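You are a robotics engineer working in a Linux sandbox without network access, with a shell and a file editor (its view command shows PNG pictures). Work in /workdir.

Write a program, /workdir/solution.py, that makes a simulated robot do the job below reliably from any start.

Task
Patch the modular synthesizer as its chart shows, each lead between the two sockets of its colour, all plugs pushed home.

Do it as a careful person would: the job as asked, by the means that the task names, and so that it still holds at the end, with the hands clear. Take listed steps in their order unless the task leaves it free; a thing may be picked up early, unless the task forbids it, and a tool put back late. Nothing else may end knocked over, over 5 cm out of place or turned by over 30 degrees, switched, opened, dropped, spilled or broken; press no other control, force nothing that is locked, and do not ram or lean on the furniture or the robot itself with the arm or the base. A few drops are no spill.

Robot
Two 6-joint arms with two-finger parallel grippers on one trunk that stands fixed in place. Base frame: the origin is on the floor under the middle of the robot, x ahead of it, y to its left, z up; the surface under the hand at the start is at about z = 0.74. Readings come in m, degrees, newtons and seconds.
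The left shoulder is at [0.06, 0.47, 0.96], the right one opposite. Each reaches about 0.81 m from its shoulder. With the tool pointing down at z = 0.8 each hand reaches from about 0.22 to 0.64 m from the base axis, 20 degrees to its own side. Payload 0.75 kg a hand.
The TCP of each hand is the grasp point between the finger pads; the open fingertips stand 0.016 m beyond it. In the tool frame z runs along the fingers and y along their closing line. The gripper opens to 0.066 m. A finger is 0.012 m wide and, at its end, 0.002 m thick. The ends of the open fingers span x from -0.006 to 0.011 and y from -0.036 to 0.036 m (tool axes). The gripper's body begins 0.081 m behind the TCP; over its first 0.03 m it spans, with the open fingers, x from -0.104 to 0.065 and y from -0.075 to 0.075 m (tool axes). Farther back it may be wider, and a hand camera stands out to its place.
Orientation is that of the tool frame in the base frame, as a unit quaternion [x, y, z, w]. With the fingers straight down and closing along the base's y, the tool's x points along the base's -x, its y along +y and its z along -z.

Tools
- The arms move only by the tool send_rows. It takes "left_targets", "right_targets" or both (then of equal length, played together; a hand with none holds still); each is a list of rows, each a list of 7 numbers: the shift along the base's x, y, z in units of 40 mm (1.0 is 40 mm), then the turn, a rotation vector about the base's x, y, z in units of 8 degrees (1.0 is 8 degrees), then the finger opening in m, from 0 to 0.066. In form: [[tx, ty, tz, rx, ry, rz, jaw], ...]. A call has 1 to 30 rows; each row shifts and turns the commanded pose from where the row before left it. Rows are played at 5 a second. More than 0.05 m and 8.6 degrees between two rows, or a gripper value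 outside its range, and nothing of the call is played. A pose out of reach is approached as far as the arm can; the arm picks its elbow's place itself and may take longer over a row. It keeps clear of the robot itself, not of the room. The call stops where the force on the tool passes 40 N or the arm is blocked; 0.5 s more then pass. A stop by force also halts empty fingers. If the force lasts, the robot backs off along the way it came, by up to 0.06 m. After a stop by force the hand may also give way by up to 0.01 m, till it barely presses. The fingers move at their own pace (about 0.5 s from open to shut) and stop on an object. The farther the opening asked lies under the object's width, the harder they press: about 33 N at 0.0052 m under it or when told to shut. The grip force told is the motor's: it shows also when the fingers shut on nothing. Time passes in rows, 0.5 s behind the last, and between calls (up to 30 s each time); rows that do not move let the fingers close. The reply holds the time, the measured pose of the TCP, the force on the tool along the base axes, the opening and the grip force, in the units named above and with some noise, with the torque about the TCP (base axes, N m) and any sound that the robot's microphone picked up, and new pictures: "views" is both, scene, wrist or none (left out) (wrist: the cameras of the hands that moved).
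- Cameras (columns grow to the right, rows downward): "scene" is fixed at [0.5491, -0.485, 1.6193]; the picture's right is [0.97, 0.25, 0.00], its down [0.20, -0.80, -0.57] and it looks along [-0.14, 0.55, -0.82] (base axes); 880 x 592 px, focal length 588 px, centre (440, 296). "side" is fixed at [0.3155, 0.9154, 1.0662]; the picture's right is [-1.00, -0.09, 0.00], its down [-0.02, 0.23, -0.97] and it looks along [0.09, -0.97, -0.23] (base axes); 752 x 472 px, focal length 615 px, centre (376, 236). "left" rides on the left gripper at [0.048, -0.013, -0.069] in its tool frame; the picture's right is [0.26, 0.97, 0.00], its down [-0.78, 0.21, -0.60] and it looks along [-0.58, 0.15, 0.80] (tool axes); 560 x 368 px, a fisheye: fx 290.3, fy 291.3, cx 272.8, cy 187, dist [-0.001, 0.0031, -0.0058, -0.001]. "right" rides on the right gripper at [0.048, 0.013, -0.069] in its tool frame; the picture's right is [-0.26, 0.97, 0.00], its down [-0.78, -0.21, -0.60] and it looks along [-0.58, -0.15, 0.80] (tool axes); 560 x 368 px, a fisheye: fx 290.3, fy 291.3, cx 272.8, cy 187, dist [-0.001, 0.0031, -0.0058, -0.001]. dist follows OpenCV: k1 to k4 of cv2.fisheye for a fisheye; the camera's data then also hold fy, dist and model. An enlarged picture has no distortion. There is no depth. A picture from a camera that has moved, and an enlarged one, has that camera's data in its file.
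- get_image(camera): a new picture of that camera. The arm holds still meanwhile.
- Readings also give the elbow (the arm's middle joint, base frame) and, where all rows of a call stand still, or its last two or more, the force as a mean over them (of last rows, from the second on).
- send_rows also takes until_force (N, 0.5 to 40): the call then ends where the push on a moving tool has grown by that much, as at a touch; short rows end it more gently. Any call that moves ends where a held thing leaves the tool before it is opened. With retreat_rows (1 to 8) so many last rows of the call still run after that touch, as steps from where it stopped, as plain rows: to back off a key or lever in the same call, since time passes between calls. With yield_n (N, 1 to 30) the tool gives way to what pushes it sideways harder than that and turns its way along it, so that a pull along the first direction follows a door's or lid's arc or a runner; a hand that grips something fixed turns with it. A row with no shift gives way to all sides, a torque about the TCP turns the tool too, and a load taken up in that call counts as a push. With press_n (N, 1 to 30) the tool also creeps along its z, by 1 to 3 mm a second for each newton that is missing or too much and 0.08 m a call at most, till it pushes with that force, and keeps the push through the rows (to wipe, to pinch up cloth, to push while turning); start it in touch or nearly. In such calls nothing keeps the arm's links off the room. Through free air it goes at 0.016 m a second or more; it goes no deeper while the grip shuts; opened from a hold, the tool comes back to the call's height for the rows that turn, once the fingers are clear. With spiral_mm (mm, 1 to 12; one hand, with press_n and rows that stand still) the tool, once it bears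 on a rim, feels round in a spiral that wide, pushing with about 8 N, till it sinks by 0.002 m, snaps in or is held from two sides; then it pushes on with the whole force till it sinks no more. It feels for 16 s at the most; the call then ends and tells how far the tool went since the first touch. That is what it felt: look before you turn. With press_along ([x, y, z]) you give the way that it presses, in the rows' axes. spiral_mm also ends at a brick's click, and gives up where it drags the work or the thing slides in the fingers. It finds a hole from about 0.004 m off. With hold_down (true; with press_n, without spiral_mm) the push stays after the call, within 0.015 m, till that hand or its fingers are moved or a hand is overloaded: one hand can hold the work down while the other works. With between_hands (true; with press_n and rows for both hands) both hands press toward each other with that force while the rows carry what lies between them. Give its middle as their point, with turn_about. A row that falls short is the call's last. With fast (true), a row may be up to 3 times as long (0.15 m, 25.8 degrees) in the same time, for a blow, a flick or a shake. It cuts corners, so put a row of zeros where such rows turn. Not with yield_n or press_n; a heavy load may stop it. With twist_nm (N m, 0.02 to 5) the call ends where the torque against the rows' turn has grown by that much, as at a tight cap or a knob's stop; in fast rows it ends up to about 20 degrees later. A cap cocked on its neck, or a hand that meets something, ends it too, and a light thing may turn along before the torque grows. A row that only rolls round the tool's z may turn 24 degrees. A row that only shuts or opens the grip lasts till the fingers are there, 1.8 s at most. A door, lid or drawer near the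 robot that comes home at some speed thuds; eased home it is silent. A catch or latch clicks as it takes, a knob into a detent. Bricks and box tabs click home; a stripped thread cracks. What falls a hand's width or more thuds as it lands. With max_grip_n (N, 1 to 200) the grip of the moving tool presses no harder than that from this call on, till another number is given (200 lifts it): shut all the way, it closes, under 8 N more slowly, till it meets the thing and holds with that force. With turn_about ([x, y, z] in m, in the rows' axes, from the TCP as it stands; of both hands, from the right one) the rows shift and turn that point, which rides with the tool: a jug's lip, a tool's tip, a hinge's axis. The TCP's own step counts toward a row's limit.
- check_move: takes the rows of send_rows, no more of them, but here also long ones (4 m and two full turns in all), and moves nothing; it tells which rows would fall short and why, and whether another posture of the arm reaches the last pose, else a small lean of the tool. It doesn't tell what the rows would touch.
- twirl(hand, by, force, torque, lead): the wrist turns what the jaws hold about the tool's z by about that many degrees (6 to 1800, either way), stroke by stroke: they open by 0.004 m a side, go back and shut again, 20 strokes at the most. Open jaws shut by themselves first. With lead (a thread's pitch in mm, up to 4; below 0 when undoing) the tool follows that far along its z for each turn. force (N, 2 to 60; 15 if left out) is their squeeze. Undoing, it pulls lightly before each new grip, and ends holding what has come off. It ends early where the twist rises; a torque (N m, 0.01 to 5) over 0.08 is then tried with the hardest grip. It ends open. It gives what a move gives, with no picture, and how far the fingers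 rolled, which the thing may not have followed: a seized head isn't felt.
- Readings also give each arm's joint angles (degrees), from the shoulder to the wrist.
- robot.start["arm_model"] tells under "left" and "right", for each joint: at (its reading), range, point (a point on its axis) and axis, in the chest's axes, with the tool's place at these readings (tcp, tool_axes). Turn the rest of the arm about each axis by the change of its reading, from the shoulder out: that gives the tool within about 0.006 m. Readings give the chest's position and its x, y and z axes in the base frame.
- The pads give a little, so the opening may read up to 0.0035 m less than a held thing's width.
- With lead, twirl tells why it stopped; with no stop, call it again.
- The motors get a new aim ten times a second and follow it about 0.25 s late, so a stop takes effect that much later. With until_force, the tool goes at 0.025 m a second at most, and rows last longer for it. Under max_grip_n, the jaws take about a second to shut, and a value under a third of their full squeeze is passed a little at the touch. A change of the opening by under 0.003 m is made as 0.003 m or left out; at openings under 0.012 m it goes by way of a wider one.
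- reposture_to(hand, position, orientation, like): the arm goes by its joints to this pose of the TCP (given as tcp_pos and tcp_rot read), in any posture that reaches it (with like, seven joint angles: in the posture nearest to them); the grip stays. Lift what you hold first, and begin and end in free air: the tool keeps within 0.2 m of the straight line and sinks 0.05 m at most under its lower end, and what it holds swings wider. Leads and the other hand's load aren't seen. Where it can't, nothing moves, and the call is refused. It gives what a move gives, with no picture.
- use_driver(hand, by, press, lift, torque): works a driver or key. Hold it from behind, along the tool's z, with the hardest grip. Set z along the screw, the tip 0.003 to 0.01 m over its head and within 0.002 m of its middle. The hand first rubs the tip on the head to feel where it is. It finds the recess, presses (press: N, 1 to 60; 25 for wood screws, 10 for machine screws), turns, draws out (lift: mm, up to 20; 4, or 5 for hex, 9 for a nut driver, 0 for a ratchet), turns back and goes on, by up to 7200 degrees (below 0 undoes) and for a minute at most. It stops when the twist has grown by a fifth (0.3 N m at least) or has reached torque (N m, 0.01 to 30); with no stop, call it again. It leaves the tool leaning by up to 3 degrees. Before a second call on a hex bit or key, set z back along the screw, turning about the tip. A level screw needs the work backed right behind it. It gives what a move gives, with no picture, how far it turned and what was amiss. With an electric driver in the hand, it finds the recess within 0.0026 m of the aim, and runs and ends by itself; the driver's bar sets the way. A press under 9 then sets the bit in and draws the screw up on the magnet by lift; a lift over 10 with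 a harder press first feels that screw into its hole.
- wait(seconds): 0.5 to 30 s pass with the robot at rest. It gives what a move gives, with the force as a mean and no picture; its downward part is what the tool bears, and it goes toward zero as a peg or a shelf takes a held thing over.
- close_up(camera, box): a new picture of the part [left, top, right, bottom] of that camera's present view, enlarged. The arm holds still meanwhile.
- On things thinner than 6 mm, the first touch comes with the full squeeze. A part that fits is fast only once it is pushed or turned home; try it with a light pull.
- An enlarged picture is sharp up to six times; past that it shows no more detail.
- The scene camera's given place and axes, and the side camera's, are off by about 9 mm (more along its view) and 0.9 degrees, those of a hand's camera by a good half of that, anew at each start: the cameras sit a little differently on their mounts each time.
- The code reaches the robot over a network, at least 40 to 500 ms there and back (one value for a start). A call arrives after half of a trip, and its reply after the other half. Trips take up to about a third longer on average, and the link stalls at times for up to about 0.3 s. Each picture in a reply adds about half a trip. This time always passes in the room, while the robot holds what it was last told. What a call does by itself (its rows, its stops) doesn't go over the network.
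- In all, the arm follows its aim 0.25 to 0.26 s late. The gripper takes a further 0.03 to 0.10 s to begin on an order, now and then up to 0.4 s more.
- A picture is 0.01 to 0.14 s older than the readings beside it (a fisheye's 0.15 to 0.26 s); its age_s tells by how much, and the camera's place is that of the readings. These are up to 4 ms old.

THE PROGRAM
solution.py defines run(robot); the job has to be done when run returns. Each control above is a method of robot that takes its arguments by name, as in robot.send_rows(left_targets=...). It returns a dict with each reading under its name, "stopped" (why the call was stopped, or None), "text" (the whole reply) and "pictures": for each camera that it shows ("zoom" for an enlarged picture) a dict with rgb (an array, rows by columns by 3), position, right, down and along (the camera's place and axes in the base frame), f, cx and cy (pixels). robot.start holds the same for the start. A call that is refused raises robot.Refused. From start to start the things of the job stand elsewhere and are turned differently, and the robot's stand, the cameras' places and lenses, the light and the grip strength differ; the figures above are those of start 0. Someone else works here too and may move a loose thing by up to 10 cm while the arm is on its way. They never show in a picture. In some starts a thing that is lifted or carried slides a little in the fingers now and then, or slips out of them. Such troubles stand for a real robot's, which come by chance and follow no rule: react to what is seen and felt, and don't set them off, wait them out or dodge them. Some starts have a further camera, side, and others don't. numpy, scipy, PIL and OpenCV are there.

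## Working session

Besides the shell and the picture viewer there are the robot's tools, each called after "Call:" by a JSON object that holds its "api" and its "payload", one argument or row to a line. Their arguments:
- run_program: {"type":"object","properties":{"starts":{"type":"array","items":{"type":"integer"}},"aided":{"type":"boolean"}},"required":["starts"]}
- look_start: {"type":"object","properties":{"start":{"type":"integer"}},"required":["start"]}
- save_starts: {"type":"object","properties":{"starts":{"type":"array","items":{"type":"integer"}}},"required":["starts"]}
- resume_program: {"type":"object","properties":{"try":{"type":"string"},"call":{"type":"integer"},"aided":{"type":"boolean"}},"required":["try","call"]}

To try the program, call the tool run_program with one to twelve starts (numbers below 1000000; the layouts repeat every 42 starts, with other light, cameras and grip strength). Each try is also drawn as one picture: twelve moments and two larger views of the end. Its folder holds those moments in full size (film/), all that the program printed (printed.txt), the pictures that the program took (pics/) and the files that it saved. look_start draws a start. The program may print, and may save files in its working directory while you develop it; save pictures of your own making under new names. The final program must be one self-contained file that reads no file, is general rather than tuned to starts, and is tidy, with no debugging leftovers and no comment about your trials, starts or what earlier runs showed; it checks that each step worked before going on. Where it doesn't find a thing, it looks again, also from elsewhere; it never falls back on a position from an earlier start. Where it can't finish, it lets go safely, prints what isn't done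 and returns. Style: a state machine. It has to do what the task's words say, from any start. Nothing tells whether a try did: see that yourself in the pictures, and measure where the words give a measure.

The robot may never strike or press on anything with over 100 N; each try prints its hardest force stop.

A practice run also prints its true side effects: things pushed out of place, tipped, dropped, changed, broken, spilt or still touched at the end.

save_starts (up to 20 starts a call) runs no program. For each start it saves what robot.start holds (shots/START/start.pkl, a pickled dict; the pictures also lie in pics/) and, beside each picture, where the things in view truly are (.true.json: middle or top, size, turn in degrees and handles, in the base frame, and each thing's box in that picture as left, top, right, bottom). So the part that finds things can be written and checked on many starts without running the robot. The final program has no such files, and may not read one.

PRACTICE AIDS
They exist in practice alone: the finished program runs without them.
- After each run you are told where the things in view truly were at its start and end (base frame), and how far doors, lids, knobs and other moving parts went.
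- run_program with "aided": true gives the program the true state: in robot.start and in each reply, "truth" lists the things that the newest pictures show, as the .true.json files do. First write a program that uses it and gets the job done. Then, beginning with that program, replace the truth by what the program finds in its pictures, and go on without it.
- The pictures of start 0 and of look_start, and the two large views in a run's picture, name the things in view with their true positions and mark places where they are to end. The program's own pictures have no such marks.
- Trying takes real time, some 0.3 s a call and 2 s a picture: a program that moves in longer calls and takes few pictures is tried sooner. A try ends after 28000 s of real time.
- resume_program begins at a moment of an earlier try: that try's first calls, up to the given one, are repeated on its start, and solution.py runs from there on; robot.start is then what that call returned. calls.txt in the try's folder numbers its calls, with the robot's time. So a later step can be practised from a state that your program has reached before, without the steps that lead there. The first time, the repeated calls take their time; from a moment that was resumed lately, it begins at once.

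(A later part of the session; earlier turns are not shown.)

```bash
cd /workdir && cat src/i_plans.py
```

```text
HOVER = 0.085
SAFE_X = 0.31  # a lead hangs no nearer than this, so that it would fall on the table
GRIP_SPOT = {"pin": 0.018, "barrel": -0.02}  # along the plug
PICK_OPENING = {"pin": 0.018, "barrel": 0.025}
LEANS = vec(24, 27, 30, 34, 38, 42)
CATCH_LEAN, CANT = 30, 15.5  # a hanging plug is caught at this lean or more, and from this far aside


def grip_on(part, lean):
    """A plug held by its pin or its barrel, in the tool frame; `lean` is the angle of its axis from the tool's z toward x."""
    depth = 0.007 + (part == "barrel") * 0.003 * np.cos(np.radians(lean))
    return Pose(vec(FINGER_X, 0, FINGER_TIP) - np.multiply.outer(depth, UP), rot_y(np.radians(lean))).ahead(-GRIP_SPOT[part])


def off_the_ground(goal, plug, part):
    """A tool's goal at a lying plug, drawn back so that the fingertips stay above what the plug lies on."""
    corners = [(FINGER_X + x, y * (PICK_OPENING[part] / 2 + 0.001), FINGER_TIP) for x in (-0.006, 0.006) for y in (-1, 1)]
    ground = min(plug.ahead(-BARREL_LENGTH / 2).p[2] - BARREL_RADIUS, plug.ahead(PIN_LENGTH).p[2] - TIP_RADIUS)
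    return goal.ahead(-over(ground + 0.0005 - goal.spread(np.array(corners))[..., 2].min(-1)) / np.maximum(-goal.z[..., 2], 0.3))


def swivelled(held, degrees):
    """A held plug after it has turned between the fingers."""
    return nudged(Pose(np.zeros(3), np.eye(3)), vec(0, 0, 0, 0, math.radians(degrees), 0), vec(FINGER_X, 0, FINGER_TIP - 0.008)) @ held


def following(goal, expected, seen):
    """A tool's goal at an expected plug, moved along to where the plug is seen."""
    spin = turn_onto(expected.z, seen.z)
    return Pose(seen.p + spin @ (goal.p - expected.p), spin @ goal.R)


def catching(hand, plug, lean):
    """A tool's pose at a hanging plug's barrel, canted so that the cord passes between a finger and the gripper's body."""
    spot = GRIP_SPOT["barrel"]
    canted = Pose(plug.ahead(spot).p, plug.R @ rot_x(math.radians(CANT * SIDE[hand.name]))).ahead(-spot)
    return canted @ grip_on("barrel", lean).inverse()


def before(goal, plug, back):
    """A catching tool's pose drawn back and up from the hanging plug, which takes it away from the cord."""
    return goal.shifted(back * (plug.R[..., 0] + 0.6 * UP))


def near_any(points, spots, reach):
    """How many of the spots lie near each point, counting less with distance."""
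    return sum(ramp(length(points - spot), reach, 0) for spot in spots)


def lean_of(held):
    return np.degrees(np.arctan2(held.z[..., 0], held.z[..., 2]))


def effort(hand, q):
    """Dislike of a posture for its distance from the present one and from a relaxed wrist."""
    return length(q - hand.q) + 0.7 * length(q[..., 3:] - (0, 1.1, 0))


def wrenching(plug, way):
    """Dislike of a cord that leads off this way from a held plug, for how it would turn the plug in the fingers."""
    return 2 * np.abs((way * plug.R[..., 0]).sum(-1)) + 3 * over((way * plug.z).sum(-1) + 0.3)


def tool_axes(heading, tilt, roll):
    return tool(heading, tilt) @ rot_z(np.radians(roll))


def bearing(hand, point):
    return heading_of(point - hand.arm.shoulder)


def within_reach(hand, pose):
    """The pose, drawn in toward the shoulder as far as the arm needs."""
    poses = pose.shifted(np.linspace(0, 0.25, 26)[:, None] * unit((hand.arm.shoulder - pose.p) * (1, 1, 0)))
    return pose.shifted(poses.p[hand.arm.strain(hand.arm.posture(poses), 8).argmin()] - pose.p)


def plan_view(hand, target, distance, turned=0, tilt=0, roll=0):
    """A reachable pose, tilted further if need be, from which the hand's camera sees the target beyond its fingertips."""
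    for tilt in range(tilt, 60, 5):
        axes = tool_axes(bearing(hand, target) + turned, tilt, roll)
        pose = Pose(target - axes @ (distance * unit(vec(-0.2, 0, 1)) + hand.mount.p), axes)
        if hand.arm.strain(hand.arm.posture(pose), 10) == 0:
            return pose
    return None


def plan_pick(room, sight, hand, plug, part):
    """The tool's pose for taking a lying plug by its pin or barrel, with the plan's faults and dislike."""
    heading, tilt, spot = heading_of(plug.z), degrees_between(-UP, plug.z), GRIP_SPOT[part]
    sweep = plane_points(Pose((FINGER_X, 0, FINGER_TIP - 0.004), np.eye(3)), 0.006, 0.016, 0.003).reshape(-1, 3)

    def goals(rows):
        way, lean, cant, skew = np.where(rows[..., 0] < 0, -1, 1), rows[..., 1], rows[..., 2], rows[..., 3]
        frame = Pose(plug.ahead(spot).p, tool_axes(heading + skew, tilt, cant + 90 * (1 + way))).ahead(-spot)
        return frame @ grip_on(part, way * (90 - lean)).inverse()

    def cost(rows):
        deep = goals(rows)
        goal, faults = off_the_ground(deep, plug, part), 0
        for back in (0.055, 0):
            q = hand.arm.posture(goal.ahead(-back))
            spheres = body(hand, q, PICK_OPENING[part])
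            faults = faults + 2 * hand.arm.strain(q, 12) + room.faults(without_fingers(spheres), 0.012)
        shallowness = 1000 * length(goal.p - deep.p)
        faults = faults + lack(room.gap(spheres), -0.003) + 4 * over(shallowness - 4)
        awkwardness = (((rows[:, 1:] - (5, 0, 0)) / (20, 15, 8)) ** 2).sum(1)
        awkwardness += (part == "pin") * (rows[:, 0] >= 0) * 0.5 * over(rows[:, 1] - 20)  # the barrel would be hard to get at
        return faults, 0.3 * effort(hand, q) + 0.5 * shallowness + awkwardness + 30 * sight.clutter(goal.spread(sweep)).mean(-1)

    best, faults, dislike = minimise(cost, (-1, -35, -35, -22), (1, 45, 35, 22), count=300)
    return goals(best), faults, dislike


def plan_pass(planner, giver, taker, lean, tried):
    """Poses of both tools at which the taker can grip the free part of the giver's plug, and the plan's faults.

    The taker grips a barrel at the given lean, with the cord leaving on the side away from its camera.
    Its wrist keeps away from the places that were tried in vain.
    """
    room, anchor = planner.room, planner.anchor

    def goals(rows):
        frames = [Pose(rows[..., :3], tool_axes(rows[..., 3], rows[..., 4], rows[..., k])) for k in (5, 6)]
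        grip = grip_on("barrel", lean) if giver.hold == "pin" else grip_on("pin", np.sign(rows[..., 7]) * 70 + 40 * rows[..., 7])
        return frames[0] @ giver.held.inverse(), frames[1] @ grip.inverse(), frames[1]

    def cost(rows):
        give, take, plug = goals(rows)
        q = {giver: giver.arm.posture(give), taker: taker.arm.posture(take)}
        giving, taking = body(giver, q[giver]), body(taker, q[taker], 0.028)
        faults = sum(hand.arm.strain(q[hand]) + hand.arm.strain(hand.arm.posture(pose.ahead(-0.055)), 8)
                     for hand, pose in ((giver, give), (taker, take)))
        faults += room.faults(giving, 0.02) + room.faults(taking, 0.02)
        faults += lack(gap_between(without_fingers(giving), taking), 0.02) + lack(gap_between(giving, without_fingers(taking)), 0.02)
        view = beads((take @ taker.mount).p, plug.ahead(-BARREL_LENGTH / 2).p, 6, 0.004)
        faults += lack(gap_between(view, giving if giver.hold == "pin" else without_fingers(giving)), 0.006)
        dislike = effort(giver, q[giver]) + 0.5 * effort(taker, q[taker]) + 0.25 * lack(gap_between(giving, taking), 0.006)
        dislike += 4 * near_any(take.ahead(-Arm.HAND).p, tried, 0.15)
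        if anchor:
            slack, way = cord_slack(plug, anchor), unit(cord_end(anchor) - cord_end(plug))
            faults += lack(slack, 0.025)
            dislike += 0.03 * lack(-slack, -0.07) + wrenching(give @ giver.held, way)
            cord = beads(cord_end(plug), np.broadcast_to(cord_end(anchor), plug.p.shape), 8, 0.002)
        else:
            spot, way = hanging_spot(plug), -UP
            cord = beads(cord_end(plug), spot - PIN_LENGTH * UP, 8, 0.01)
            faults += 0.5 * room.faults(cord, 0.03) + lack(spot[:, 0], SAFE_X) + drooping(plug)
        dislike += 0.1 * sum(lack(gap_between(cord, without_fingers(spheres)), 0.005) for spheres in (giving, taking))
        if giver.hold == "pin":
            faults += 40 * over(0.3 + (way * plug.R[..., 0]).sum(-1)) + 0.3 * wrapping(plug, cord_end(anchor))
        else:
            dislike += 2 * np.abs((give.R[..., 1] * unit(view[0][:, 0] - view[0][:, -1])).sum(-1)) + ((np.abs(rows[:, 7]) - 0.6) / 0.5) ** 2
        return faults, dislike

    low, high = (anchor.p - (0.22, 0.22, -0.08), anchor.p + (0.1, 0.22, 0.28)) if anchor else ((0.22, -0.3, 1.05), (0.5, 0.3, 1.3))
    best, faults, _ = minimise(cost, (*low, -200, 0, -200, -200, -1), (*high, 200, 140, 200, 200, 1), count=1000, rounds=8)
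    return *goals(best)[:2], faults


def plan_catch(planner, holder, catcher, lean, onward, tried):
    """The holder's pose, the plug that hangs from it (turned as it is to be caught), and the plan's faults.

    The catcher's posture is to be near the one that it goes on to, its wrist away from the places tried in vain.
    """
    room = planner.room

    def goals(rows):
        plug = Pose(rows[..., :3], tool_axes(rows[..., 3], rows[..., 4], rows[..., 5]))
        return plug @ holder.held.inverse(), Pose(hanging_spot(plug), tool(rows[..., 6]))

    def cost(rows):
        hold, hanging = goals(rows)
        q = holder.arm.posture(hold)
        holding, cord = body(holder, q), beads(cord_end(hold @ holder.held), hanging.ahead(PIN_LENGTH).p, 10, 0.005)
        faults = holder.arm.strain(q, 12) + room.faults(holding, 0.03) + room.faults(cord, 0.035) + lack(room.arch_gap(cord), 0.06)
        faults += lack(hanging.p[:, 0], SAFE_X - 0.01) + lack(gap_between(cord, without_fingers(holding)), 0.01)
        for back, beyond in ((0.1, 0), (0, 0.02), (0, 0)):
            catch = before(catching(catcher, hanging, lean), hanging, back).shifted(beyond * unit(hanging.p - catcher.arm.shoulder))
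            q_catch = catcher.arm.posture(catch)
            spheres = body(catcher, q_catch, OPEN)
            faults += catcher.arm.strain(q_catch) + room.faults(spheres, 0.03) + lack(gap_between(holding, spheres), 0.04)
        dislike = effort(holder, q) + length(q_catch - onward) + 3 * (hanging.p[:, 2] - PANEL_Z)
        return faults, dislike + 4 * near_any(catch.ahead(-Arm.HAND).p, tried, 0.15)

    ahead = bearing(catcher, room.panel.p)
    best, faults, _ = minimise(cost, (0.22, -0.35, 1.05, -200, 80, -200, ahead - 120), (0.58, 0.35, 1.35, 200, 140, 200, ahead + 120),
                               count=1000, rounds=8)
    return *goals(best), faults


def over_socket(panel, socket, heading, height):
    """A plug upright over a socket, the front of its barrel at that height."""
    return Pose(panel.world(SOCKETS[socket]) + height * UP, tool(heading, 0))


class Seating:
    """How well a hand can put a plug into a socket, for arrays of grips and of the tool's headings."""

    def __init__(self, room, hand, socket, held=None, heading=None, aside=0):
        self.panel, self.spot, self.crowdings = room.panel, room.panel.world(SOCKETS[socket]), {}
        self.too_steep = 0 if held else 50 * (LEANS[:, None] < CATCH_LEAN)
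        held = held or grip_on("barrel", LEANS[:, None])
        self.heading = bearing(hand, self.spot) + np.arange(-120, 121, 8) if heading is None else heading
        home = over_socket(room.panel, socket, self.heading, 0) @ held.inverse()
        self.postures = [hand.arm.posture(pose) for pose in (home.shifted(HOVER * UP + aside), home)]
        self.spheres = body(hand, self.postures[1], 0.014)
        self.faults = sum(hand.arm.strain(q, 12) for q in self.postures) + lack(room.gap(without_fingers(self.spheres)), 0.008)
        self.awkwardness = ((lean_of(held) - 24) / 7) ** 2 + 0.5 * length(self.postures[1][..., 3:] - (0, 1.1, 0))

    def crowding(self, pair):
        """How much a cord over that pair of sockets is in the way; it may catch on the camera above all."""
        if pair not in self.crowdings:
            lens = self.spheres[0][..., CAMERA_SPHERE, :]
            gaps, view = (fence_gaps(self.panel, spheres, [pair], ARCH_HALF, ARCH_HEIGHT)
                          for spheres in (self.spheres, beads(lens, self.spot, 5, 0.0)))
            self.crowdings[pair] = (0.5 * lack(gaps[..., CAMERA_SPHERE], 0.012) + 0.07 * lack(gaps[..., CAMERA_SPHERE], 0.04)
                                    + 0.2 * lack(gaps[..., :FINGER_SPHERES].min(-1), 0.005)
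                                    + 0.1 * lack(gaps.min(-1), 0.012) + 0.15 * lack(view.min(-1), 0.005))
        return self.crowdings[pair]

    def dislike(self, arches, far_end=None):
        """Dislike among these cords, with the lead's own cord going to a far end that should not lie behind the hand."""
        dislike = self.awkwardness + sum(self.crowding(pair) for pair in arches)
        if far_end is None:
            return dislike + self.too_steep
        way = far_end - self.spot
        return dislike + 10 * over(0.3 - np.cos(np.radians(self.heading) - np.arctan2(way[..., 1], way[..., 0])))

    def cost(self, arches, far_end=None):
        return 2 * self.faults + self.dislike(arches, far_end)


def plan_order(room, hands, pairs):
    """All ways to go on with these pairs of sockets, as (cost of all that is left, pair, hand, sockets in order)."""
    seatings = {(hand, socket): Seating(room, hand, socket) for hand in hands for pair in pairs for socket in pair}

    @functools.lru_cache(None)
    def ways(left):
        arches, found = room.arches() + [pair for pair in pairs if pair not in left], []
        for pair, hand in itertools.product(left, hands):
            later = min((way[0] for way in ways(left - {pair})), default=0)
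            for first, second in (pair, pair[::-1]):
                if second not in room.seated:
                    cost = seatings[hand, second].cost(arches, room.panel.world(SOCKETS[first])).min()
                    cost += 0 if first in room.seated else seatings[hand, first].cost(arches).min()
                    found.append((later + cost, pair, hand, (first, second)))
        return found

    return ways(frozenset(pairs))


def plan_descent(room, socket, retries):
    """How far beside its socket a plug goes down, so that it takes no patched cord down with it."""
    asides = np.array([radius * compass(angle) for radius in (0, 0.012, 0.024) for angle in range(0, 360, 15)])
    tips = room.panel.world(SOCKETS[socket]) + asides + 0.02 * UP
    column = beads(tips, tips + HOVER * UP, 5, BARREL_RADIUS)
    dislike = 3 * lack(room.gap(column), 0.008) + lack(room.arch_gap(column), 0.025) + 150 * length(asides)
    return asides[(dislike + CHANCE.uniform(0, 10 * retries, len(asides))).argmin()]


def plan_insertion(planner, hand, helper, socket, aside, shunned):
    """The heading for the inserting tool and, where the helper holds the lead's other plug, its place meanwhile."""
    room, spot = planner.room, planner.room.panel.world(SOCKETS[socket])

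    def waiting(rows):
        return Pose(spot + rows[..., 1:4], tool_axes(rows[..., 4], rows[..., 5], rows[..., 6]))

    def cost(rows):
        seating = Seating(room, hand, socket, hand.held, rows[:, 0], aside)
        faults, dislike = seating.faults, sum(4 * ramp(np.abs(rows[:, 0] - heading), 25, 0) for heading in shunned)
        if not helper.hold:
            return faults, dislike + seating.dislike(room.arches(), planner.anchor.p)
        wait = waiting(rows)
        q_wait, plug = helper.arm.posture(wait), wait @ helper.held
        faults = faults + helper.arm.strain(q_wait) + 0.3 * lack(plug.p[:, 0], SAFE_X - 0.04)
        for q in seating.postures:
            faults = faults + planner.faults({hand: q, helper: q_wait}, [helper], margin=0.03, plugs_clear=[helper])
        dislike = dislike + 0.7 * effort(helper, q_wait) + 0.05 * lack(cord_end(plug)[:, 2], PANEL_Z + 0.12)
        dislike = dislike + wrenching(plug, unit(spot + 0.1 * UP - cord_end(plug)))
        return faults, dislike + seating.dislike(room.arches(), cord_end(plug))

    ahead, across = bearing(hand, spot), bearing(helper, spot)
    best, faults, _ = minimise(cost, (ahead - 120, -0.27, -0.27, 0.06, across - 90, -10, -120),
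                               (ahead + 120, 0.2, 0.27, 0.28, across + 90, 110, 120), count=800, rounds=8)
    return best[0], waiting(best), faults
```

```bash
cd /workdir && cat src/e_sight.py src/f_plug.py; cat devlog.py
```

```text
# Finger shape in the tool frame; widths and thickness grow with the distance from the tip.
FINGER_X, FINGER_TIP = 0.003, 0.016
FINGER_HALF, FINGER_FLARE = 0.005, 0.218
FINGER_THICK, FINGER_WEDGE, FINGER_SPLAY = 0.0013, 0.413, 0.042


def behind_fingers(hand, eye, points, margin=0.0008):
    """Which of the points the hand's own fingers hide from the eye."""
    start, ends = hand.pose.local(eye), hand.pose.local(points)
    half, inner = FINGER_HALF + FINGER_FLARE * FINGER_TIP + margin, hand.width / 2
    hidden = np.zeros(ends.shape[:-1], bool)
    for side in (1, -1):
        normals = np.array([(0, -side, 0), (0, side, FINGER_WEDGE), (1, 0, FINGER_FLARE), (-1, 0, FINGER_FLARE), (0, 0, 1)])
        limits = vec(margin - inner, inner + FINGER_THICK + FINGER_WEDGE * FINGER_TIP + margin,
                     half + FINGER_X, half - FINGER_X, FINGER_TIP + margin)
        rates = (ends - start) @ normals.T + 1e-12
        crossings = (limits - normals @ start) / rates
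        enter = np.where(rates < 0, crossings, 0).max(-1)
        hidden |= enter < np.minimum(np.where(rates > 0, crossings, 1).min(-1), 0.985)
    return hidden


class Edges:
    """The edges in a picture, and the means to lay a model's outline on them."""

    def __init__(self, camera):
        self.camera = camera
        image = cv2.GaussianBlur(np.sqrt(camera.rgb.astype(np.float32) + 6), (0, 0), 0.9)
        slope = (cv2.Sobel(image, -1, 1, 0) + 1j * cv2.Sobel(image, -1, 0, 1)) / 8
        square = (slope ** 2).mean(2)
        self.squares = cv2.GaussianBlur(np.dstack([square.real, square.imag]).astype(np.float32), (0, 0), 0.7)
        self.grain = max(0.02, 1.5 * float(np.median(np.sqrt(length(self.squares)))))

    def pull(self, axes, points, tangents, shown, pivot, stiffness, so_far, reach):
        """One step that lays outlines on their likeliest edges within `reach` pixels, and each point's support.

        The step is a shift and a turn about the pivot, in the given axes; the outlines may be many.
        """
        uv = self.camera.project(points)
        along = self.camera.project(points + 1e-4 * tangents) - uv
        normal = unit(along[..., ::-1] * (1, -1))
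        steps = np.arange(-reach - 1, reach + 2)
        squares = pixels_at(self.squares, uv[..., None, :] + normal[..., None, :] * steps[:, None])
        doubled = np.stack([normal[..., 0] ** 2 - normal[..., 1] ** 2, 2 * normal[..., 0] * normal[..., 1]], -1)
        strength = np.sqrt(over(3 * (squares * doubled[..., None, :]).sum(-1) - 2 * length(squares)))
        before, middle, after = strength[..., :-2], strength[..., 1:-1], strength[..., 2:]
        places = steps[1:-1] + np.clip(0.5 * (before - after) / np.minimum(before - 2 * middle + after, -1e-6), -0.5, 0.5)
        weights = ((middle > before) & (middle >= after) & np.asarray(shown)[..., None]) * over(1 - self.grain / (middle + 1e-9)) ** 2
        axes = axes.T[:, None, None]
        motions = np.concatenate([np.broadcast_to(axes, (3, *points.shape)), np.cross(axes, points - pivot[..., None, :])])
        effects = np.moveaxis(((self.camera.project(points + 1e-5 * motions) - uv) * normal).sum(-1), 0, -1) / 1e-5
        step = np.zeros_like(so_far)
        for spread in np.maximum(np.geomspace(reach / 2, reach / 5, 3), 0.8):
            odds = weights * np.exp(-0.5 * ((places - effects @ step[..., None]) / spread) ** 2)
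            total = odds.sum(-1) + 1e-9
            tug = np.swapaxes(effects * (total / (total + 0.15))[..., None], -1, -2) / (4 * spread ** 2)
            aims = (odds * places).sum(-1) / total
            step = np.linalg.solve(tug @ effects + stiffness, tug @ aims[..., None] - stiffness @ so_far[..., None])[..., 0]
        return step, odds.max(-1)


def nudged(pose, step, pivot):
    """A pose shifted, and turned about a pivot, by a step in its own axes."""
    centre = Pose(pivot, pose.R)
    return centre @ Pose(step[..., :3], turn(step[..., 3:])) @ centre.inverse() @ pose


def finger_outline(opening):
    """Points on the outline of both fingertips as the hand's camera sees them, with outward directions."""
    def corner(side, edge, back, outer):
        thickness = FINGER_THICK + FINGER_WEDGE * back if outer else FINGER_SPLAY * back
        return vec(FINGER_X + edge * (FINGER_HALF + FINGER_FLARE * back),
                   side * (opening / 2 + thickness), FINGER_TIP - back)

    points, normals = [], []
    for side in (1, -1):
        for a, b, normal, count in (((1, 0, 0), (-1, 0, 0), (0, -side, 0), 6), ((-1, 0, 0), (-1, 0.025, 0), (0, -side, 0), 12),
                                    ((1, 0, 1), (1, 0.025, 1), (0.7, 0, 0.7), 14), ((1, 0, 0), (1, 0, 1), (0.7, 0, 0.7), 2)):
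            parts = (np.arange(count)[:, None] + 0.5) / count
            points.extend(corner(side, *a) * (1 - parts) + corner(side, *b) * parts)
            normals += [normal] * count
    return np.array(points), np.array(normals, float)


def camera_offset(views):
    """How far a hand's camera truly sits from its given place (tool frame), and how well that fits.

    Each view is a picture of the dark fingertips against the table, with the tool's pose and opening.
    """
    images = [np.log(cv2.GaussianBlur(camera.rgb.max(2).astype(np.float32), (0, 0), 0.8) + 15) for camera, _, _ in views]
    shift = np.zeros(3)
    for span, count, across in ((0.018, 25, 0.0012), (0.002, 9, 0.0005), (0.0008, 9, 0.0003), (0.0003, 7, 0.0002)):
        shifts = shift + np.array(list(itertools.product(np.linspace(-span, span, count), repeat=3)))
        merits = 0
        for image, (camera, pose, opening) in zip(images, views):
            points, normals = finger_outline(opening)
            outside, inside = (camera.sample(image, pose.world(points + k * across * normals - shifts[:, None]))
                               for k in (1, -1))
            merits = merits + np.clip(outside - inside, -0.8, 0.8).mean(1) / len(views)
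        shift = shifts[merits.argmax()]
    return shift, merits.max()
# A plug's frame has its origin at the front of the barrel and its z toward the tip of the pin.
PIN_LENGTH, PIN_RADIUS, TIP_RADIUS = 0.030, 0.00315, 0.00175
BARREL_LENGTH, BARREL_RADIUS = 0.030, 0.007
CONE_LENGTH, CONE_RADII, CORD_RADIUS = 0.010, (0.0045, 0.003), 0.0022
PLUG_BACK = BARREL_LENGTH + CONE_LENGTH
MAP_STEP, STENCIL_HALF = 0.001, 46
SEEN, GLIMPSED, FAINT = 0.45, 0.3, 0.08  # merits from which a fitted plug is believed: anywhere, near a guess, in a socket

TABLE_RGB = vec(118, 140, 112)
PALETTE = {"red": (190, 50, 40), "orange": (225, 120, 35), "yellow": (216, 190, 60), "pink": (230, 140, 165),
           "purple": (119, 70, 146), "blue": (52, 93, 160), "white": (234, 224, 203)}


def chroma(rgb):
    """Colour as a complex number: its angle is the hue, its size the saturation."""
    r, g, b = np.moveaxis(np.asarray(rgb, np.float32), -1, 0)
    return ((r - g) + 1j * ((r + g) / 2 - b)) / (r + g + b + 12)


def likeness(rgb, colour):
    """From 0 to 1, how much each white-balanced pixel looks like the plastic of that colour."""
    seen, wanted, light = chroma(rgb), chroma(PALETTE[colour]), rgb.max(-1)
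    if colour == "white":
        return (ramp(np.abs(seen - wanted), 0.065, 0.03) * ramp(light, 40, 110)).astype(np.float32)
    ratio = seen / wanted
    hue = ramp(np.abs(np.angle(ratio, deg=True)), *((19, 9) if colour in ("red", "orange", "yellow") else (36, 20)))
    saturation = ramp(np.abs(ratio), 0.3, 0.6) * ramp(np.abs(ratio), 2.5, 1.9)
    return (hue * saturation * ramp(light, 18, 45)).astype(np.float32)


def plug_pose(origin, axis, across=(0.6, 0.8, 0.01)):
    """A plug's frame with its y as near to `across` as the axis allows."""
    x = unit(np.cross(across, axis))
    return Pose(origin, np.c_[x, np.cross(unit(axis), x), unit(axis)])


def outline_table():
    """Where a plug can show edges: rows of place along it, radius, taper, and angle round it or side of a flank."""
    taper = (CONE_RADII[0] - CONE_RADII[1]) / CONE_LENGTH
    flanks = [(s, PIN_RADIUS, 0) for s in np.linspace(0.002, PIN_LENGTH - 0.003, 10)]
    flanks += [(-s, BARREL_RADIUS, 0) for s in np.linspace(0.001, BARREL_LENGTH - 0.002, 13)]
    flanks += [(-BARREL_LENGTH - s, CONE_RADII[0] - taper * s, taper) for s in np.linspace(0.002, CONE_LENGTH - 0.001, 4)]
    rims = [(s, radius, 0, math.tau * (k + 0.5) / count) for s, radius, count in
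            ((PIN_LENGTH, TIP_RADIUS, 8), (0, BARREL_RADIUS, 22), (0.0004 - BARREL_LENGTH, BARREL_RADIUS - 0.0003, 22)) for k in range(count)]
    table = np.array([(*flank, side) for flank in flanks for side in (1, -1)] + rims)
    return *table.T, np.arange(len(table)) < 2 * len(flanks)


OUTLINE = outline_table()


def plug_outline(plugs, eye):
    """Points on the edges of plugs as seen from the eye, the edges' directions, and which points the plug does not hide."""
    s, radius, taper, angle, flank = OUTLINE
    height = ((eye - plugs.p) * plugs.z).sum(-1, keepdims=True)
    facing = eye - plugs.p - height * plugs.z
    distance = length(facing)[..., None]
    axes = np.stack([facing / distance, np.cross(plugs.z, facing / distance), plugs.z], -2)
    angle = np.where(flank, angle * np.arccos(np.clip((radius + taper * (height - s)) / distance, -0.9, 0.9)), angle)
    cos, sin = np.cos(angle), np.sin(angle)
    x, y = radius * cos, radius * sin
    tangents = np.stack([np.where(flank, taper * cos, -sin), np.where(flank, taper * sin, cos), flank + 0 * x], -1)
    nearest = (x * (x - distance) + y * y) / ((x - distance) ** 2 + y * y)
    shown = np.ones(x.shape, bool)
    for ends, girth in (((0, PIN_LENGTH - 0.002), PIN_RADIUS), ((0.001 - BARREL_LENGTH, 0), BARREL_RADIUS),
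                        ((-PLUG_BACK - 0.01, -BARREL_LENGTH), CONE_RADII[1]), ((0, PIN_LENGTH), TIP_RADIUS)):
        enter, leave = np.sort([np.clip((end - s) / (height - s + 1e-9), 0, 1) for end in ends], axis=0)
        t = np.clip(nearest, enter, leave)
        shown &= (leave - enter < 1e-4) | (np.hypot(x + t * (distance - x), y - t * y) > girth - 0.00005)
    return plugs.p[..., None, :] + np.stack([x, y, s + 0 * x], -1) @ axes, tangents @ axes, shown


def plug_stencil(plug, eye, plane):
    """How a plug shows on a map of that plane: its colour (sum 1) against its surroundings (sum -1), and its edges' directions."""
    def cells(points):
        start, ends = plane.local(eye), plane.local(points)
        return (start + (ends - start) * start[2] / (start[2] - ends[..., 2:]))[..., :2] / MAP_STEP + STENCIL_HALF

    def shape(*rims):
        corners = cells(plug.world([radius * compass(angle) + s * UP for s, radius in rims for angle in range(0, 360, 30)]))
        hull = cv2.convexHull(np.round(8 * corners[:, ::-1]).astype(np.int32))
        return cv2.fillConvexPoly(np.zeros((2 * STENCIL_HALF + 1,) * 2, np.float32), hull, 1, shift=3)

    barrel = shape((0, BARREL_RADIUS - 0.001), (-BARREL_LENGTH, BARREL_RADIUS - 0.001))
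    cord = shape((-BARREL_LENGTH, CONE_RADII[0]), (-PLUG_BACK - 0.006, CORD_RADIUS))
    rest = 1 - cv2.dilate(np.maximum(barrel, cord), np.ones((3, 3)))
    around = shape((0.004, BARREL_RADIUS + 0.004), (-PLUG_BACK, BARREL_RADIUS + 0.003)) * rest
    pin = shape((0, PIN_RADIUS - 0.001), (PIN_LENGTH, PIN_RADIUS - 0.001)) * rest
    colour = sum(weight * mask / (mask.sum() + 1) for weight, mask in ((0.8, barrel), (0.2, cord), (-0.65, around), (-0.35, pin)))
    points, tangents, shown = plug_outline(plug, eye)
    places, along = cells(points[shown]), cells(points[shown] + 1e-4 * tangents[shown]) - cells(points[shown])
    edges = np.zeros(colour.shape, np.complex64)
    np.add.at(edges, tuple(np.clip(np.round(places).astype(int), 0, 2 * STENCIL_HALF).T), -(unit(along) @ (1, 1j)) ** 2 / 65)
    return np.dstack([colour, edges.real, edges.imag]).astype(np.float32)


class Sight:
    """A picture from a hand's camera, prepared for finding plugs of one colour."""

    def __init__(self, camera, hand, colour, other=None, floor=0.0):
        self.camera, self.hand, self.other, self.floor, self.eye = camera, hand, other, floor, camera.pose.p
        self.colour, self.rgb = colour, cv2.GaussianBlur(camera.rgb.astype(np.float32) * hand.gains, (0, 0), 0.8)
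        self.like = likeness(self.rgb, colour)
        self.edges = Edges(camera)

    def visible(self, points):
        shown = self.camera.sees(points) & (points[..., 2] > self.floor) & ~behind_fingers(self.hand, self.eye, points)
        return shown & ~behind_fingers(self.other, self.eye, points, 0.002) if self.other else shown

    def evidence(self, points):
        """Above zero where the colour shows, below where it does not, zero where the view is blocked."""
        return ((self.camera.sample(self.like, points) - 0.4) * self.visible(points)).astype(np.float32)

    def clutter(self, points, ignored=None):
        """From 0 to 1, how much leads of other colours show at the points."""
        rgb = self.camera.sample(self.rgb, points)
        return np.max([likeness(rgb, colour) for colour in PALETTE if colour not in (self.colour, ignored)], axis=0)

    def map_of(self, plane, reach):
        """The points of a plane within reach of its origin, and the colour and edge directions there and a stencil beyond."""
        points = plane_points(plane, *[reach + STENCIL_HALF * MAP_STEP] * 2, MAP_STEP)
        uv, shown = self.camera.project(points), self.visible(points)
        blur = 0.5 * MAP_STEP * self.camera.focal[0] / norm(plane.p - self.eye)
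        image = pixels_at(cv2.GaussianBlur(np.sqrt(self.rgb + 6), (0, 0), blur), uv)
        squares = (((cv2.Sobel(image, -1, 0, 1) + 1j * cv2.Sobel(image, -1, 1, 0)) / 8) ** 2).mean(2)
        edges = squares / (np.abs(squares) + 0.03) * cv2.erode(shown.astype(np.uint8), np.ones((3, 3)))
        layers = np.dstack([(pixels_at(self.like, uv) - 0.4) * shown, edges.real, edges.imag]).astype(np.float32)
        return points[STENCIL_HALF:-STENCIL_HALF, STENCIL_HALF:-STENCIL_HALF], layers

    def search(self, guess, reach, depth, swing):
        """Rough poses of plugs near a guess, best first: `reach` across the view, `depth` along it, `swing` in degrees."""
        middle = guess.ahead(-BARREL_LENGTH / 2).p
        plane, found = plug_pose(middle, middle - self.eye, guess.z), []
        angles = np.linspace(-swing, swing, 1 + 2 * math.ceil(swing / 5))
        plugs = [Pose(middle, turn(math.radians(angle) * plane.z) @ guess.R).ahead(BARREL_LENGTH / 2) for angle in angles]
        stencils = [plug_stencil(plug, self.eye, plane) for plug in plugs]
        span = math.log(1 + depth / norm(middle - self.eye))
        for scale in np.linspace(-span, span, 1 + 2 * math.ceil(span / 0.11)):
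            layer = Pose(self.eye + math.exp(scale) * (middle - self.eye), plane.R)
            points, layers = self.map_of(layer, reach)
            stray = 0.1 * np.sum((points - layer.p) ** 2, -1) / reach ** 2 + 0.04 * (scale / span) ** 2
            for angle, plug, stencil in zip(angles, plugs, stencils):
                merit = cv2.matchTemplate(layers, stencil, cv2.TM_CCORR) - stray - 0.04 * (angle / swing) ** 2
                spot = points[np.unravel_index(merit.argmax(), merit.shape)]
                found.append((merit.max(), Pose(spot, turn_onto(plane.z, unit(spot - self.eye)) @ plug.R).ahead(BARREL_LENGTH / 2)))
        poses = []
        for _, plug in sorted(found, key=lambda entry: -entry[0]):
            if len(poses) < 10 and sum(norm(np.cross(plug.p - other.p, unit(other.p - self.eye))) < 0.008 for other in poses) < 4:
                poses.append(plug)
        return poses

    def settle(self, guess, sigma, starts=()):
        """The plug whose outline lies best on the picture's edges, and its merit from about 0 to 1.

        `sigma` tells how far it may be from the guess: along the plug's x, y, z, and in degrees about its x and y.
        """
        sigma, middle = np.r_[sigma[:3], np.radians(sigma[3:]), 1e-3], guess.ahead(-BARREL_LENGTH / 2)
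        seeds = [np.r_[middle.local(start.ahead(-BARREL_LENGTH / 2).p), rotvec_of(turn_onto(UP, start.z @ guess.R))]
                 for start in starts or [guess]]
        scatter = np.minimum(sigma, vec(0.002, 0.002, 0.002, 0.2, 0.2, 0) if starts else sigma)
        steps = np.vstack([seeds, np.resize(seeds, (40, 6)) + CHANCE.normal(size=(40, 6)) * scatter])
        pixels_per_metre = self.camera.focal[0] / norm(middle.p - self.eye)
        for reach, keep in ((0.0025, 60), (0.0015, 16), (0.001, 8), (0.0006, 5), (0.0005, 1)):
            plugs = nudged(guess, steps, middle.p)
            points, tangents, shown = plug_outline(plugs, self.eye)
            shown &= self.visible(points)
            step, support = self.edges.pull(guess.R, points, tangents, shown, plugs.ahead(-BARREL_LENGTH / 2).p,
                                            np.diag(sigma ** -2), steps, max(3, round(reach * pixels_per_metre)))
            merits = (support - 0.2 * shown).sum(1) / 60 + 0.5 * self.colouring(plugs)
            steps = steps + step
            order = np.argsort(0.01 * ((steps / sigma) ** 2).sum(1) - merits)[:keep]
            steps, merit = steps[order], float(merits[order[0]])
        return nudged(guess, steps[0], middle.p), merit

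    def colouring(self, plugs):
        """How well the colour fills the barrels of plugs, and stops beside them and at their pins; from about 0 to 1."""
        across = unit(np.cross(plugs.z, plugs.p - self.eye))
        inside = [(s, side) for s in np.linspace(-0.027, -0.003, 5) for side in (-0.0045, 0, 0.0045)]
        beside = [(s, side) for s in (-0.024, -0.015, -0.006) for side in (-0.0095, 0.0095)]
        pin = [(s, side) for s in (0.008, 0.015, 0.022) for side in (-0.0015, 0.0015)]
        return sum(weight * self.evidence(plugs.p[..., None, :] + np.array(spots) @ np.stack([plugs.z, across], -2)).mean(-1)
                   for weight, spots in ((1, inside), (-0.6, beside), (-0.4, pin)))

    def cord_behind(self, plug):
        """From -1 to 1, how much more the colour shows behind a plug than beyond the tip of its pin."""
        behind, beyond = (self.evidence(plug.ahead(np.linspace(*span, 6)).p).mean() for span in ((-0.06, -0.04), (0.034, 0.046)))
        return behind - beyond

    def find(self, guess, reach, depth=0.02, swing=20):
        """The likeliest plug near a guess, and its merit."""
        spread = max(reach, depth) / 2
        plug, merit = self.settle(guess, vec(spread, spread, spread, swing / 2, swing / 2), self.search(guess, reach, depth, swing))
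        shaded = self.colour == "white" and self.clutter(plug.ahead(np.linspace(-0.027, -0.003, 6)).p).mean() < 0.2
        return plug, merit * (shaded or self.colouring(plug) > 0.05)

    def lying(self, height):
        """All plugs that lie at about this height with their merits, best first."""
        plane, found = Pose(self.eye + self.camera.pose.z * (height - self.eye[2]) / self.camera.pose.z[2], np.eye(3)), []
        points, layers = self.map_of(plane, 0.24)
        points, layers = points[::2, ::2], cv2.pyrDown(layers)
        plugs = [plug_pose(plane.p, compass(angle), compass(angle + 90)).ahead(BARREL_LENGTH / 2) for angle in range(0, 360, 8)]
        merits = np.array([cv2.matchTemplate(layers, 4 * cv2.pyrDown(plug_stencil(plug, plane.p + UP, plane)), cv2.TM_CCORR)
                           for plug in plugs])
        best = merits.max(0)
        tops = np.argwhere((best > 0.45) & (best == cv2.dilate(best, np.ones((9, 9)))))
        for i, j in sorted(tops, key=lambda top: -best[tuple(top)])[:6]:
            axis = plugs[merits[:, i, j].argmax()].z
            roughs = [plug_pose(points[i, j], way * axis, np.cross(UP, axis)).ahead(BARREL_LENGTH / 2) for way in (1, -1)]
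            plug, merit = max((self.settle(rough, vec(0.004, 0.004, 0.004, 10, 4), [rough]) for rough in roughs),
                              key=lambda fit: fit[1] + 0.3 * self.cord_behind(fit[0]))
            if merit > SEEN and all(norm(plug.p - other.p) > 0.012 for other, _ in found):
                found.append((plug, merit))
        return sorted(found, key=lambda entry: -entry[1])


def white_balance(rgb):
    """Gains that give the green table top, which fills much of the picture, its known colour."""
    pixels = rgb[::4, ::4].reshape(-1, 3).astype(np.float32)
    table = pixels[(np.abs(chroma(pixels) - chroma(TABLE_RGB)) < 0.06) & (pixels[:, 1] > 70)]
    return (TABLE_RGB / np.median(table, axis=0) if len(table) > 500 else np.ones(3)).astype(np.float32)
"dev only: logs every plug fit with an overlay"
import dev, os, copy
from dbg import *
LOG=[]; N=[0]; T0=time.time()
def snapshot(s):
    h=s.hand; return dict(cam=copy.copy(s.camera),hand=NS(name=h.name,pose=h.pose,width=h.width,gains=h.gains,hold=h.hold))
_init=Sight.__init__
def init(s,camera,hand,colour,other=None,floor=0.0):
    _init(s,camera,hand,colour,other,floor); N[0]+=1; s.n=N[0]; s.depth=0; s.im=bright(camera.rgb[:,:,::-1]).copy(); s.colour=colour
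    os.makedirs('ov',exist_ok=True); s.rec=snapshot(s)|dict(colour=colour,calls=[],n=s.n,floor=floor,other=other and NS(pose=other.pose,width=other.width)); flush(s)
def flush(s):
    cv2.imwrite(f'ov/{s.n:03d}.jpg',s.im); pickle.dump(s.rec,open(f'ov/{s.n:03d}.pkl','wb'))
Sight.__init__=init
def wrap(name):
    f=getattr(Sight,name)
    def g(s,*a,**k):
        s.depth+=1
        try: r=f(s,*a,**k)
        finally: s.depth-=1
        if s.depth==0:
            s.rec['calls'].append((name,a,k,r))
            if a and isinstance(a[0],Pose): draw_plug(s.im,s.camera,a[0],(255,120,0))
            for p,m in (r if isinstance(r,list) else [r]): draw_plug(s.im,s.camera,p,(0,255,255) if m>0.3 else (0,0,255))
            cv2.putText(s.im,f'{s.hand.name} {name} '+('' if isinstance(r,list) else f'{r[1]:.2f}'),(5,16+20*len(s.rec['calls'])),0,0.6,(0,255,255),1); flush(s)
        return r
    setattr(Sight,name,g)
for n in('find','settle','lying'): wrap(n)
def peek(s,tag,cams=('scene','side')):
    N[0]+=1; r=s.rig.robot; ims=[]
    for c,box in(('scene',[180,40,740,560]),('side',[130,0,620,440])):
        if c in r.start['pictures'] and c in cams: ims.append(bright(r.close_up(camera=c,box=box)['pictures']['zoom']['rgb'][:,:,::-1],0.6))
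    for k,im in enumerate(ims):
        im=im.copy(); cv2.putText(im,tag,(5,36),0,0.6,(0,255,255),1); os.makedirs('pk',exist_ok=True); cv2.imwrite(f'pk/{N[0]:03d}{"ab"[k]}.jpg',im)
Job.peek=peek

import atexit,glob
class Tap:
    "counts and logs the calls"
    def __init__(s,robot,n=0): s._r=robot; s.n=n; s.start=robot.start; s.Refused=robot.Refused; s.log=[]; atexit.register(s.dump)
    def dump(s): pickle.dump(s.log,open('log.pkl','wb'))
    def __getattr__(s,name):
        f=getattr(s._r,name)
        def g(**k):
            r=f(**k); s.n+=1; s.log.append((s.n,name,k,{a:b for a,b in r.items() if a!='pictures'})); return r
        return g

def checkpoint(j,tag=''):
    r=j.rig.robot; j.rig.robot=None; os.makedirs('cp',exist_ok=True)
    pickle.dump((j,N[0],'side' in r.start['pictures'],tag,CHANCE.bit_generator.state),open(f'cp/{r.n}.pkl','wb')); j.rig.robot=r
def restore(robot,run,n):
    j,N[0],side,tag,CHANCE.bit_generator.state=pickle.load(open(sorted(glob.glob(f'/workdir/runs/{run}*/cp/{n}.pkl'))[-1],'rb'))
    j.rig.robot=Tap(robot,n); j.rig.robot.start=dict(pictures={'scene':0}|({'side':0} if side else {})); CUR[:]=[j]; return j,getattr(j,tag)
CUR=[]; OPT=dict(peek=(),stop=None)
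def fmt(v):
    if isinstance(v,np.ndarray): return '['+' '.join(f'{a:.0f}' if abs(a)>=100 else f'{a:.2f}' if np.abs(v).max()<=1.3 else f'{a:.1f}' for a in v.ravel())+']'
    return f'{v:.1f}' if isinstance(v,(float,np.floating)) else str(v)
def log(line):
    with open('notes.txt','a') as f: f.write(line+'\n')
def note(*a): log(f'   {N[0]:3d} '+' '.join(map(fmt,a)))
dev.note=note
dev.keep=lambda name,obj: pickle.dump(obj,open(name+'.pkl','wb'))
def step(j,state):
    name=state.__name__; r=j.rig.robot
    if name not in('decide','choose_lead'):
        checkpoint(j,name); log(f'{r.n} {name} {j.lead.colour if j.lead else ""} t={max([l[3].get("clock",0) for l in r.log[-4:]],default=0):.0f} real={time.time()-T0:.0f}')
    if OPT['stop'] and OPT['stop'](j,name): return None
    try: nxt=state()
    except Setback as e:
        log(f'!! {r.n} {name}: {e}'); peek(j,f'{r.n} {name} !'); r.dump(); raise
    if name in OPT['peek']: peek(j,f'{r.n} {name}')
    return nxt
Job.step=step
dev.DEV_CHART=[('purple',((2,0),(3,2))),('red',((0,0),(1,1))),('yellow',((0,1),(1,2))),('blue',((0,2),(2,2))),('white',((1,0),(3,1))),('orange',((2,1),(4,2))),('pink',((3,0),(4,1)))]
dev.JOB_PATIENCE=14
def main(robot,resume=None,**opt):
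    OPT.update(opt)
    if resume: j,state=restore(robot,*resume)
    else: j,state=Job(Tap(robot)),None
    try: j.run(state)
    finally:
        j.rig.robot.dump(); print('seated',len(j.room.seated),'setbacks',j.setbacks)
```

```bash
cd /workdir && diff src_c9a/i_plans.py src/i_plans.py; diff src_c9a/k_job.py src/k_job.py; cat t59.py | head -40
```

```text
6c6
< CATCH_LEAN, CANT = 30, 18  # a hanging plug is caught at this lean or more, and from this far aside
---
> CATCH_LEAN, CANT = 30, 15.5  # a hanging plug is caught at this lean or more, and from this far aside
231c231,236
<         aim = functools.partial(following, goal, expected)
---
> 
>         def aim(seen):
>             """The hand keeps its cant to the upright cord, however the plug itself tilts to the side."""
>             across, spot = expected.R[:, 1], GRIP_SPOT["barrel"]
>             return following(goal, expected, plug_pose(seen.ahead(spot).p, seen.z - (seen.z @ across) * across).ahead(-spot))
> 
257,260c262,266
<                 spot = vec(0.46, self.room.panel.p[1] + 0.26 * SIDE[hand.name], TABLE_Z + 0.06)
<                 axes = tool(bearing(hand, spot), 10)
<                 self.travel({hand: Pose(spot + (0, 0.12 * SIDE[hand.name], 0.28), axes)}, 0.6)
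<                 self.rig.go(hand, Pose(spot, axes), speed=0.6)
---
>                 spot = vec(0.4, self.room.panel.p[1] + 0.26 * SIDE[hand.name], TABLE_Z + 0.06)
>                 high = Pose(spot + 0.28 * UP, tool(bearing(hand, spot), 10))
>                 beyond = (spot - hanging_spot(high @ hand.held)) * (1, 1, 0) + (0.1, 0, 0)
>                 self.travel({hand: within_reach(hand, high.shifted(beyond))}, 0.6)
>                 self.rig.go(hand, Pose(spot, high.R), speed=0.6)
325c331,332
<                 self.rig.push_down(hand, upright.shifted((hand.pose.p - upright.p) * UP), force)
---
>                 with contextlib.suppress(Blocked):
>                     self.rig.push_down(hand, upright.shifted((hand.pose.p - upright.p) * UP), force)
"all catches of a run: geometry and outcome"
import glob,re,sys,numpy as np
for f in sorted(glob.glob(f'runs/{sys.argv[1]}*/notes.txt')):
    for blk in re.split(r'\n(?=\d+ )',open(f).read()):
        h=blk.split('\n')[0].split()
        if h[1]!='catch': continue
        m=re.search(r'catch (\S+) \[(.*?)\] \[(.*?)\] (\S+) (\S+)',blk); o=re.search(r'(\d+) hanging off by \[(.*?)\] \[(.*?)\] (\S+)',blk)
        T=re.findall(r'(\d+) take 0.0 \[(.*?)\] (\S+)',blk); e=re.search(r'!! \d+ catch: (.*)',blk); w=re.search(r'width (\S+)',blk)
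        if len(sys.argv)>2 and not e: continue
        if not o: print(f[5:16],h[0],h[2][:4],e and e[1]); continue
        ax=np.array(o[3].split(),float); hd=np.radians(float(m[4])); fw=np.array([np.cos(hd),np.sin(hd),0]); lf=np.array([-np.sin(hd),np.cos(hd),0])
        side='L' if 'left' in blk else 'R'
        print(f[14:16],h[0],h[2][:3],side,f'ln{float(m[5]):.0f} tf{np.degrees(ax@fw):.0f} tl{np.degrees(ax@lf):.0f} p{T[0][0] if T else o[1]}',' '.join('['+' '.join(f'{float(v):.0f}' for v in t[1].split())+']' for t in T),w[1] if w else '',('!!'+e[1][-28:]) if e else '')
```

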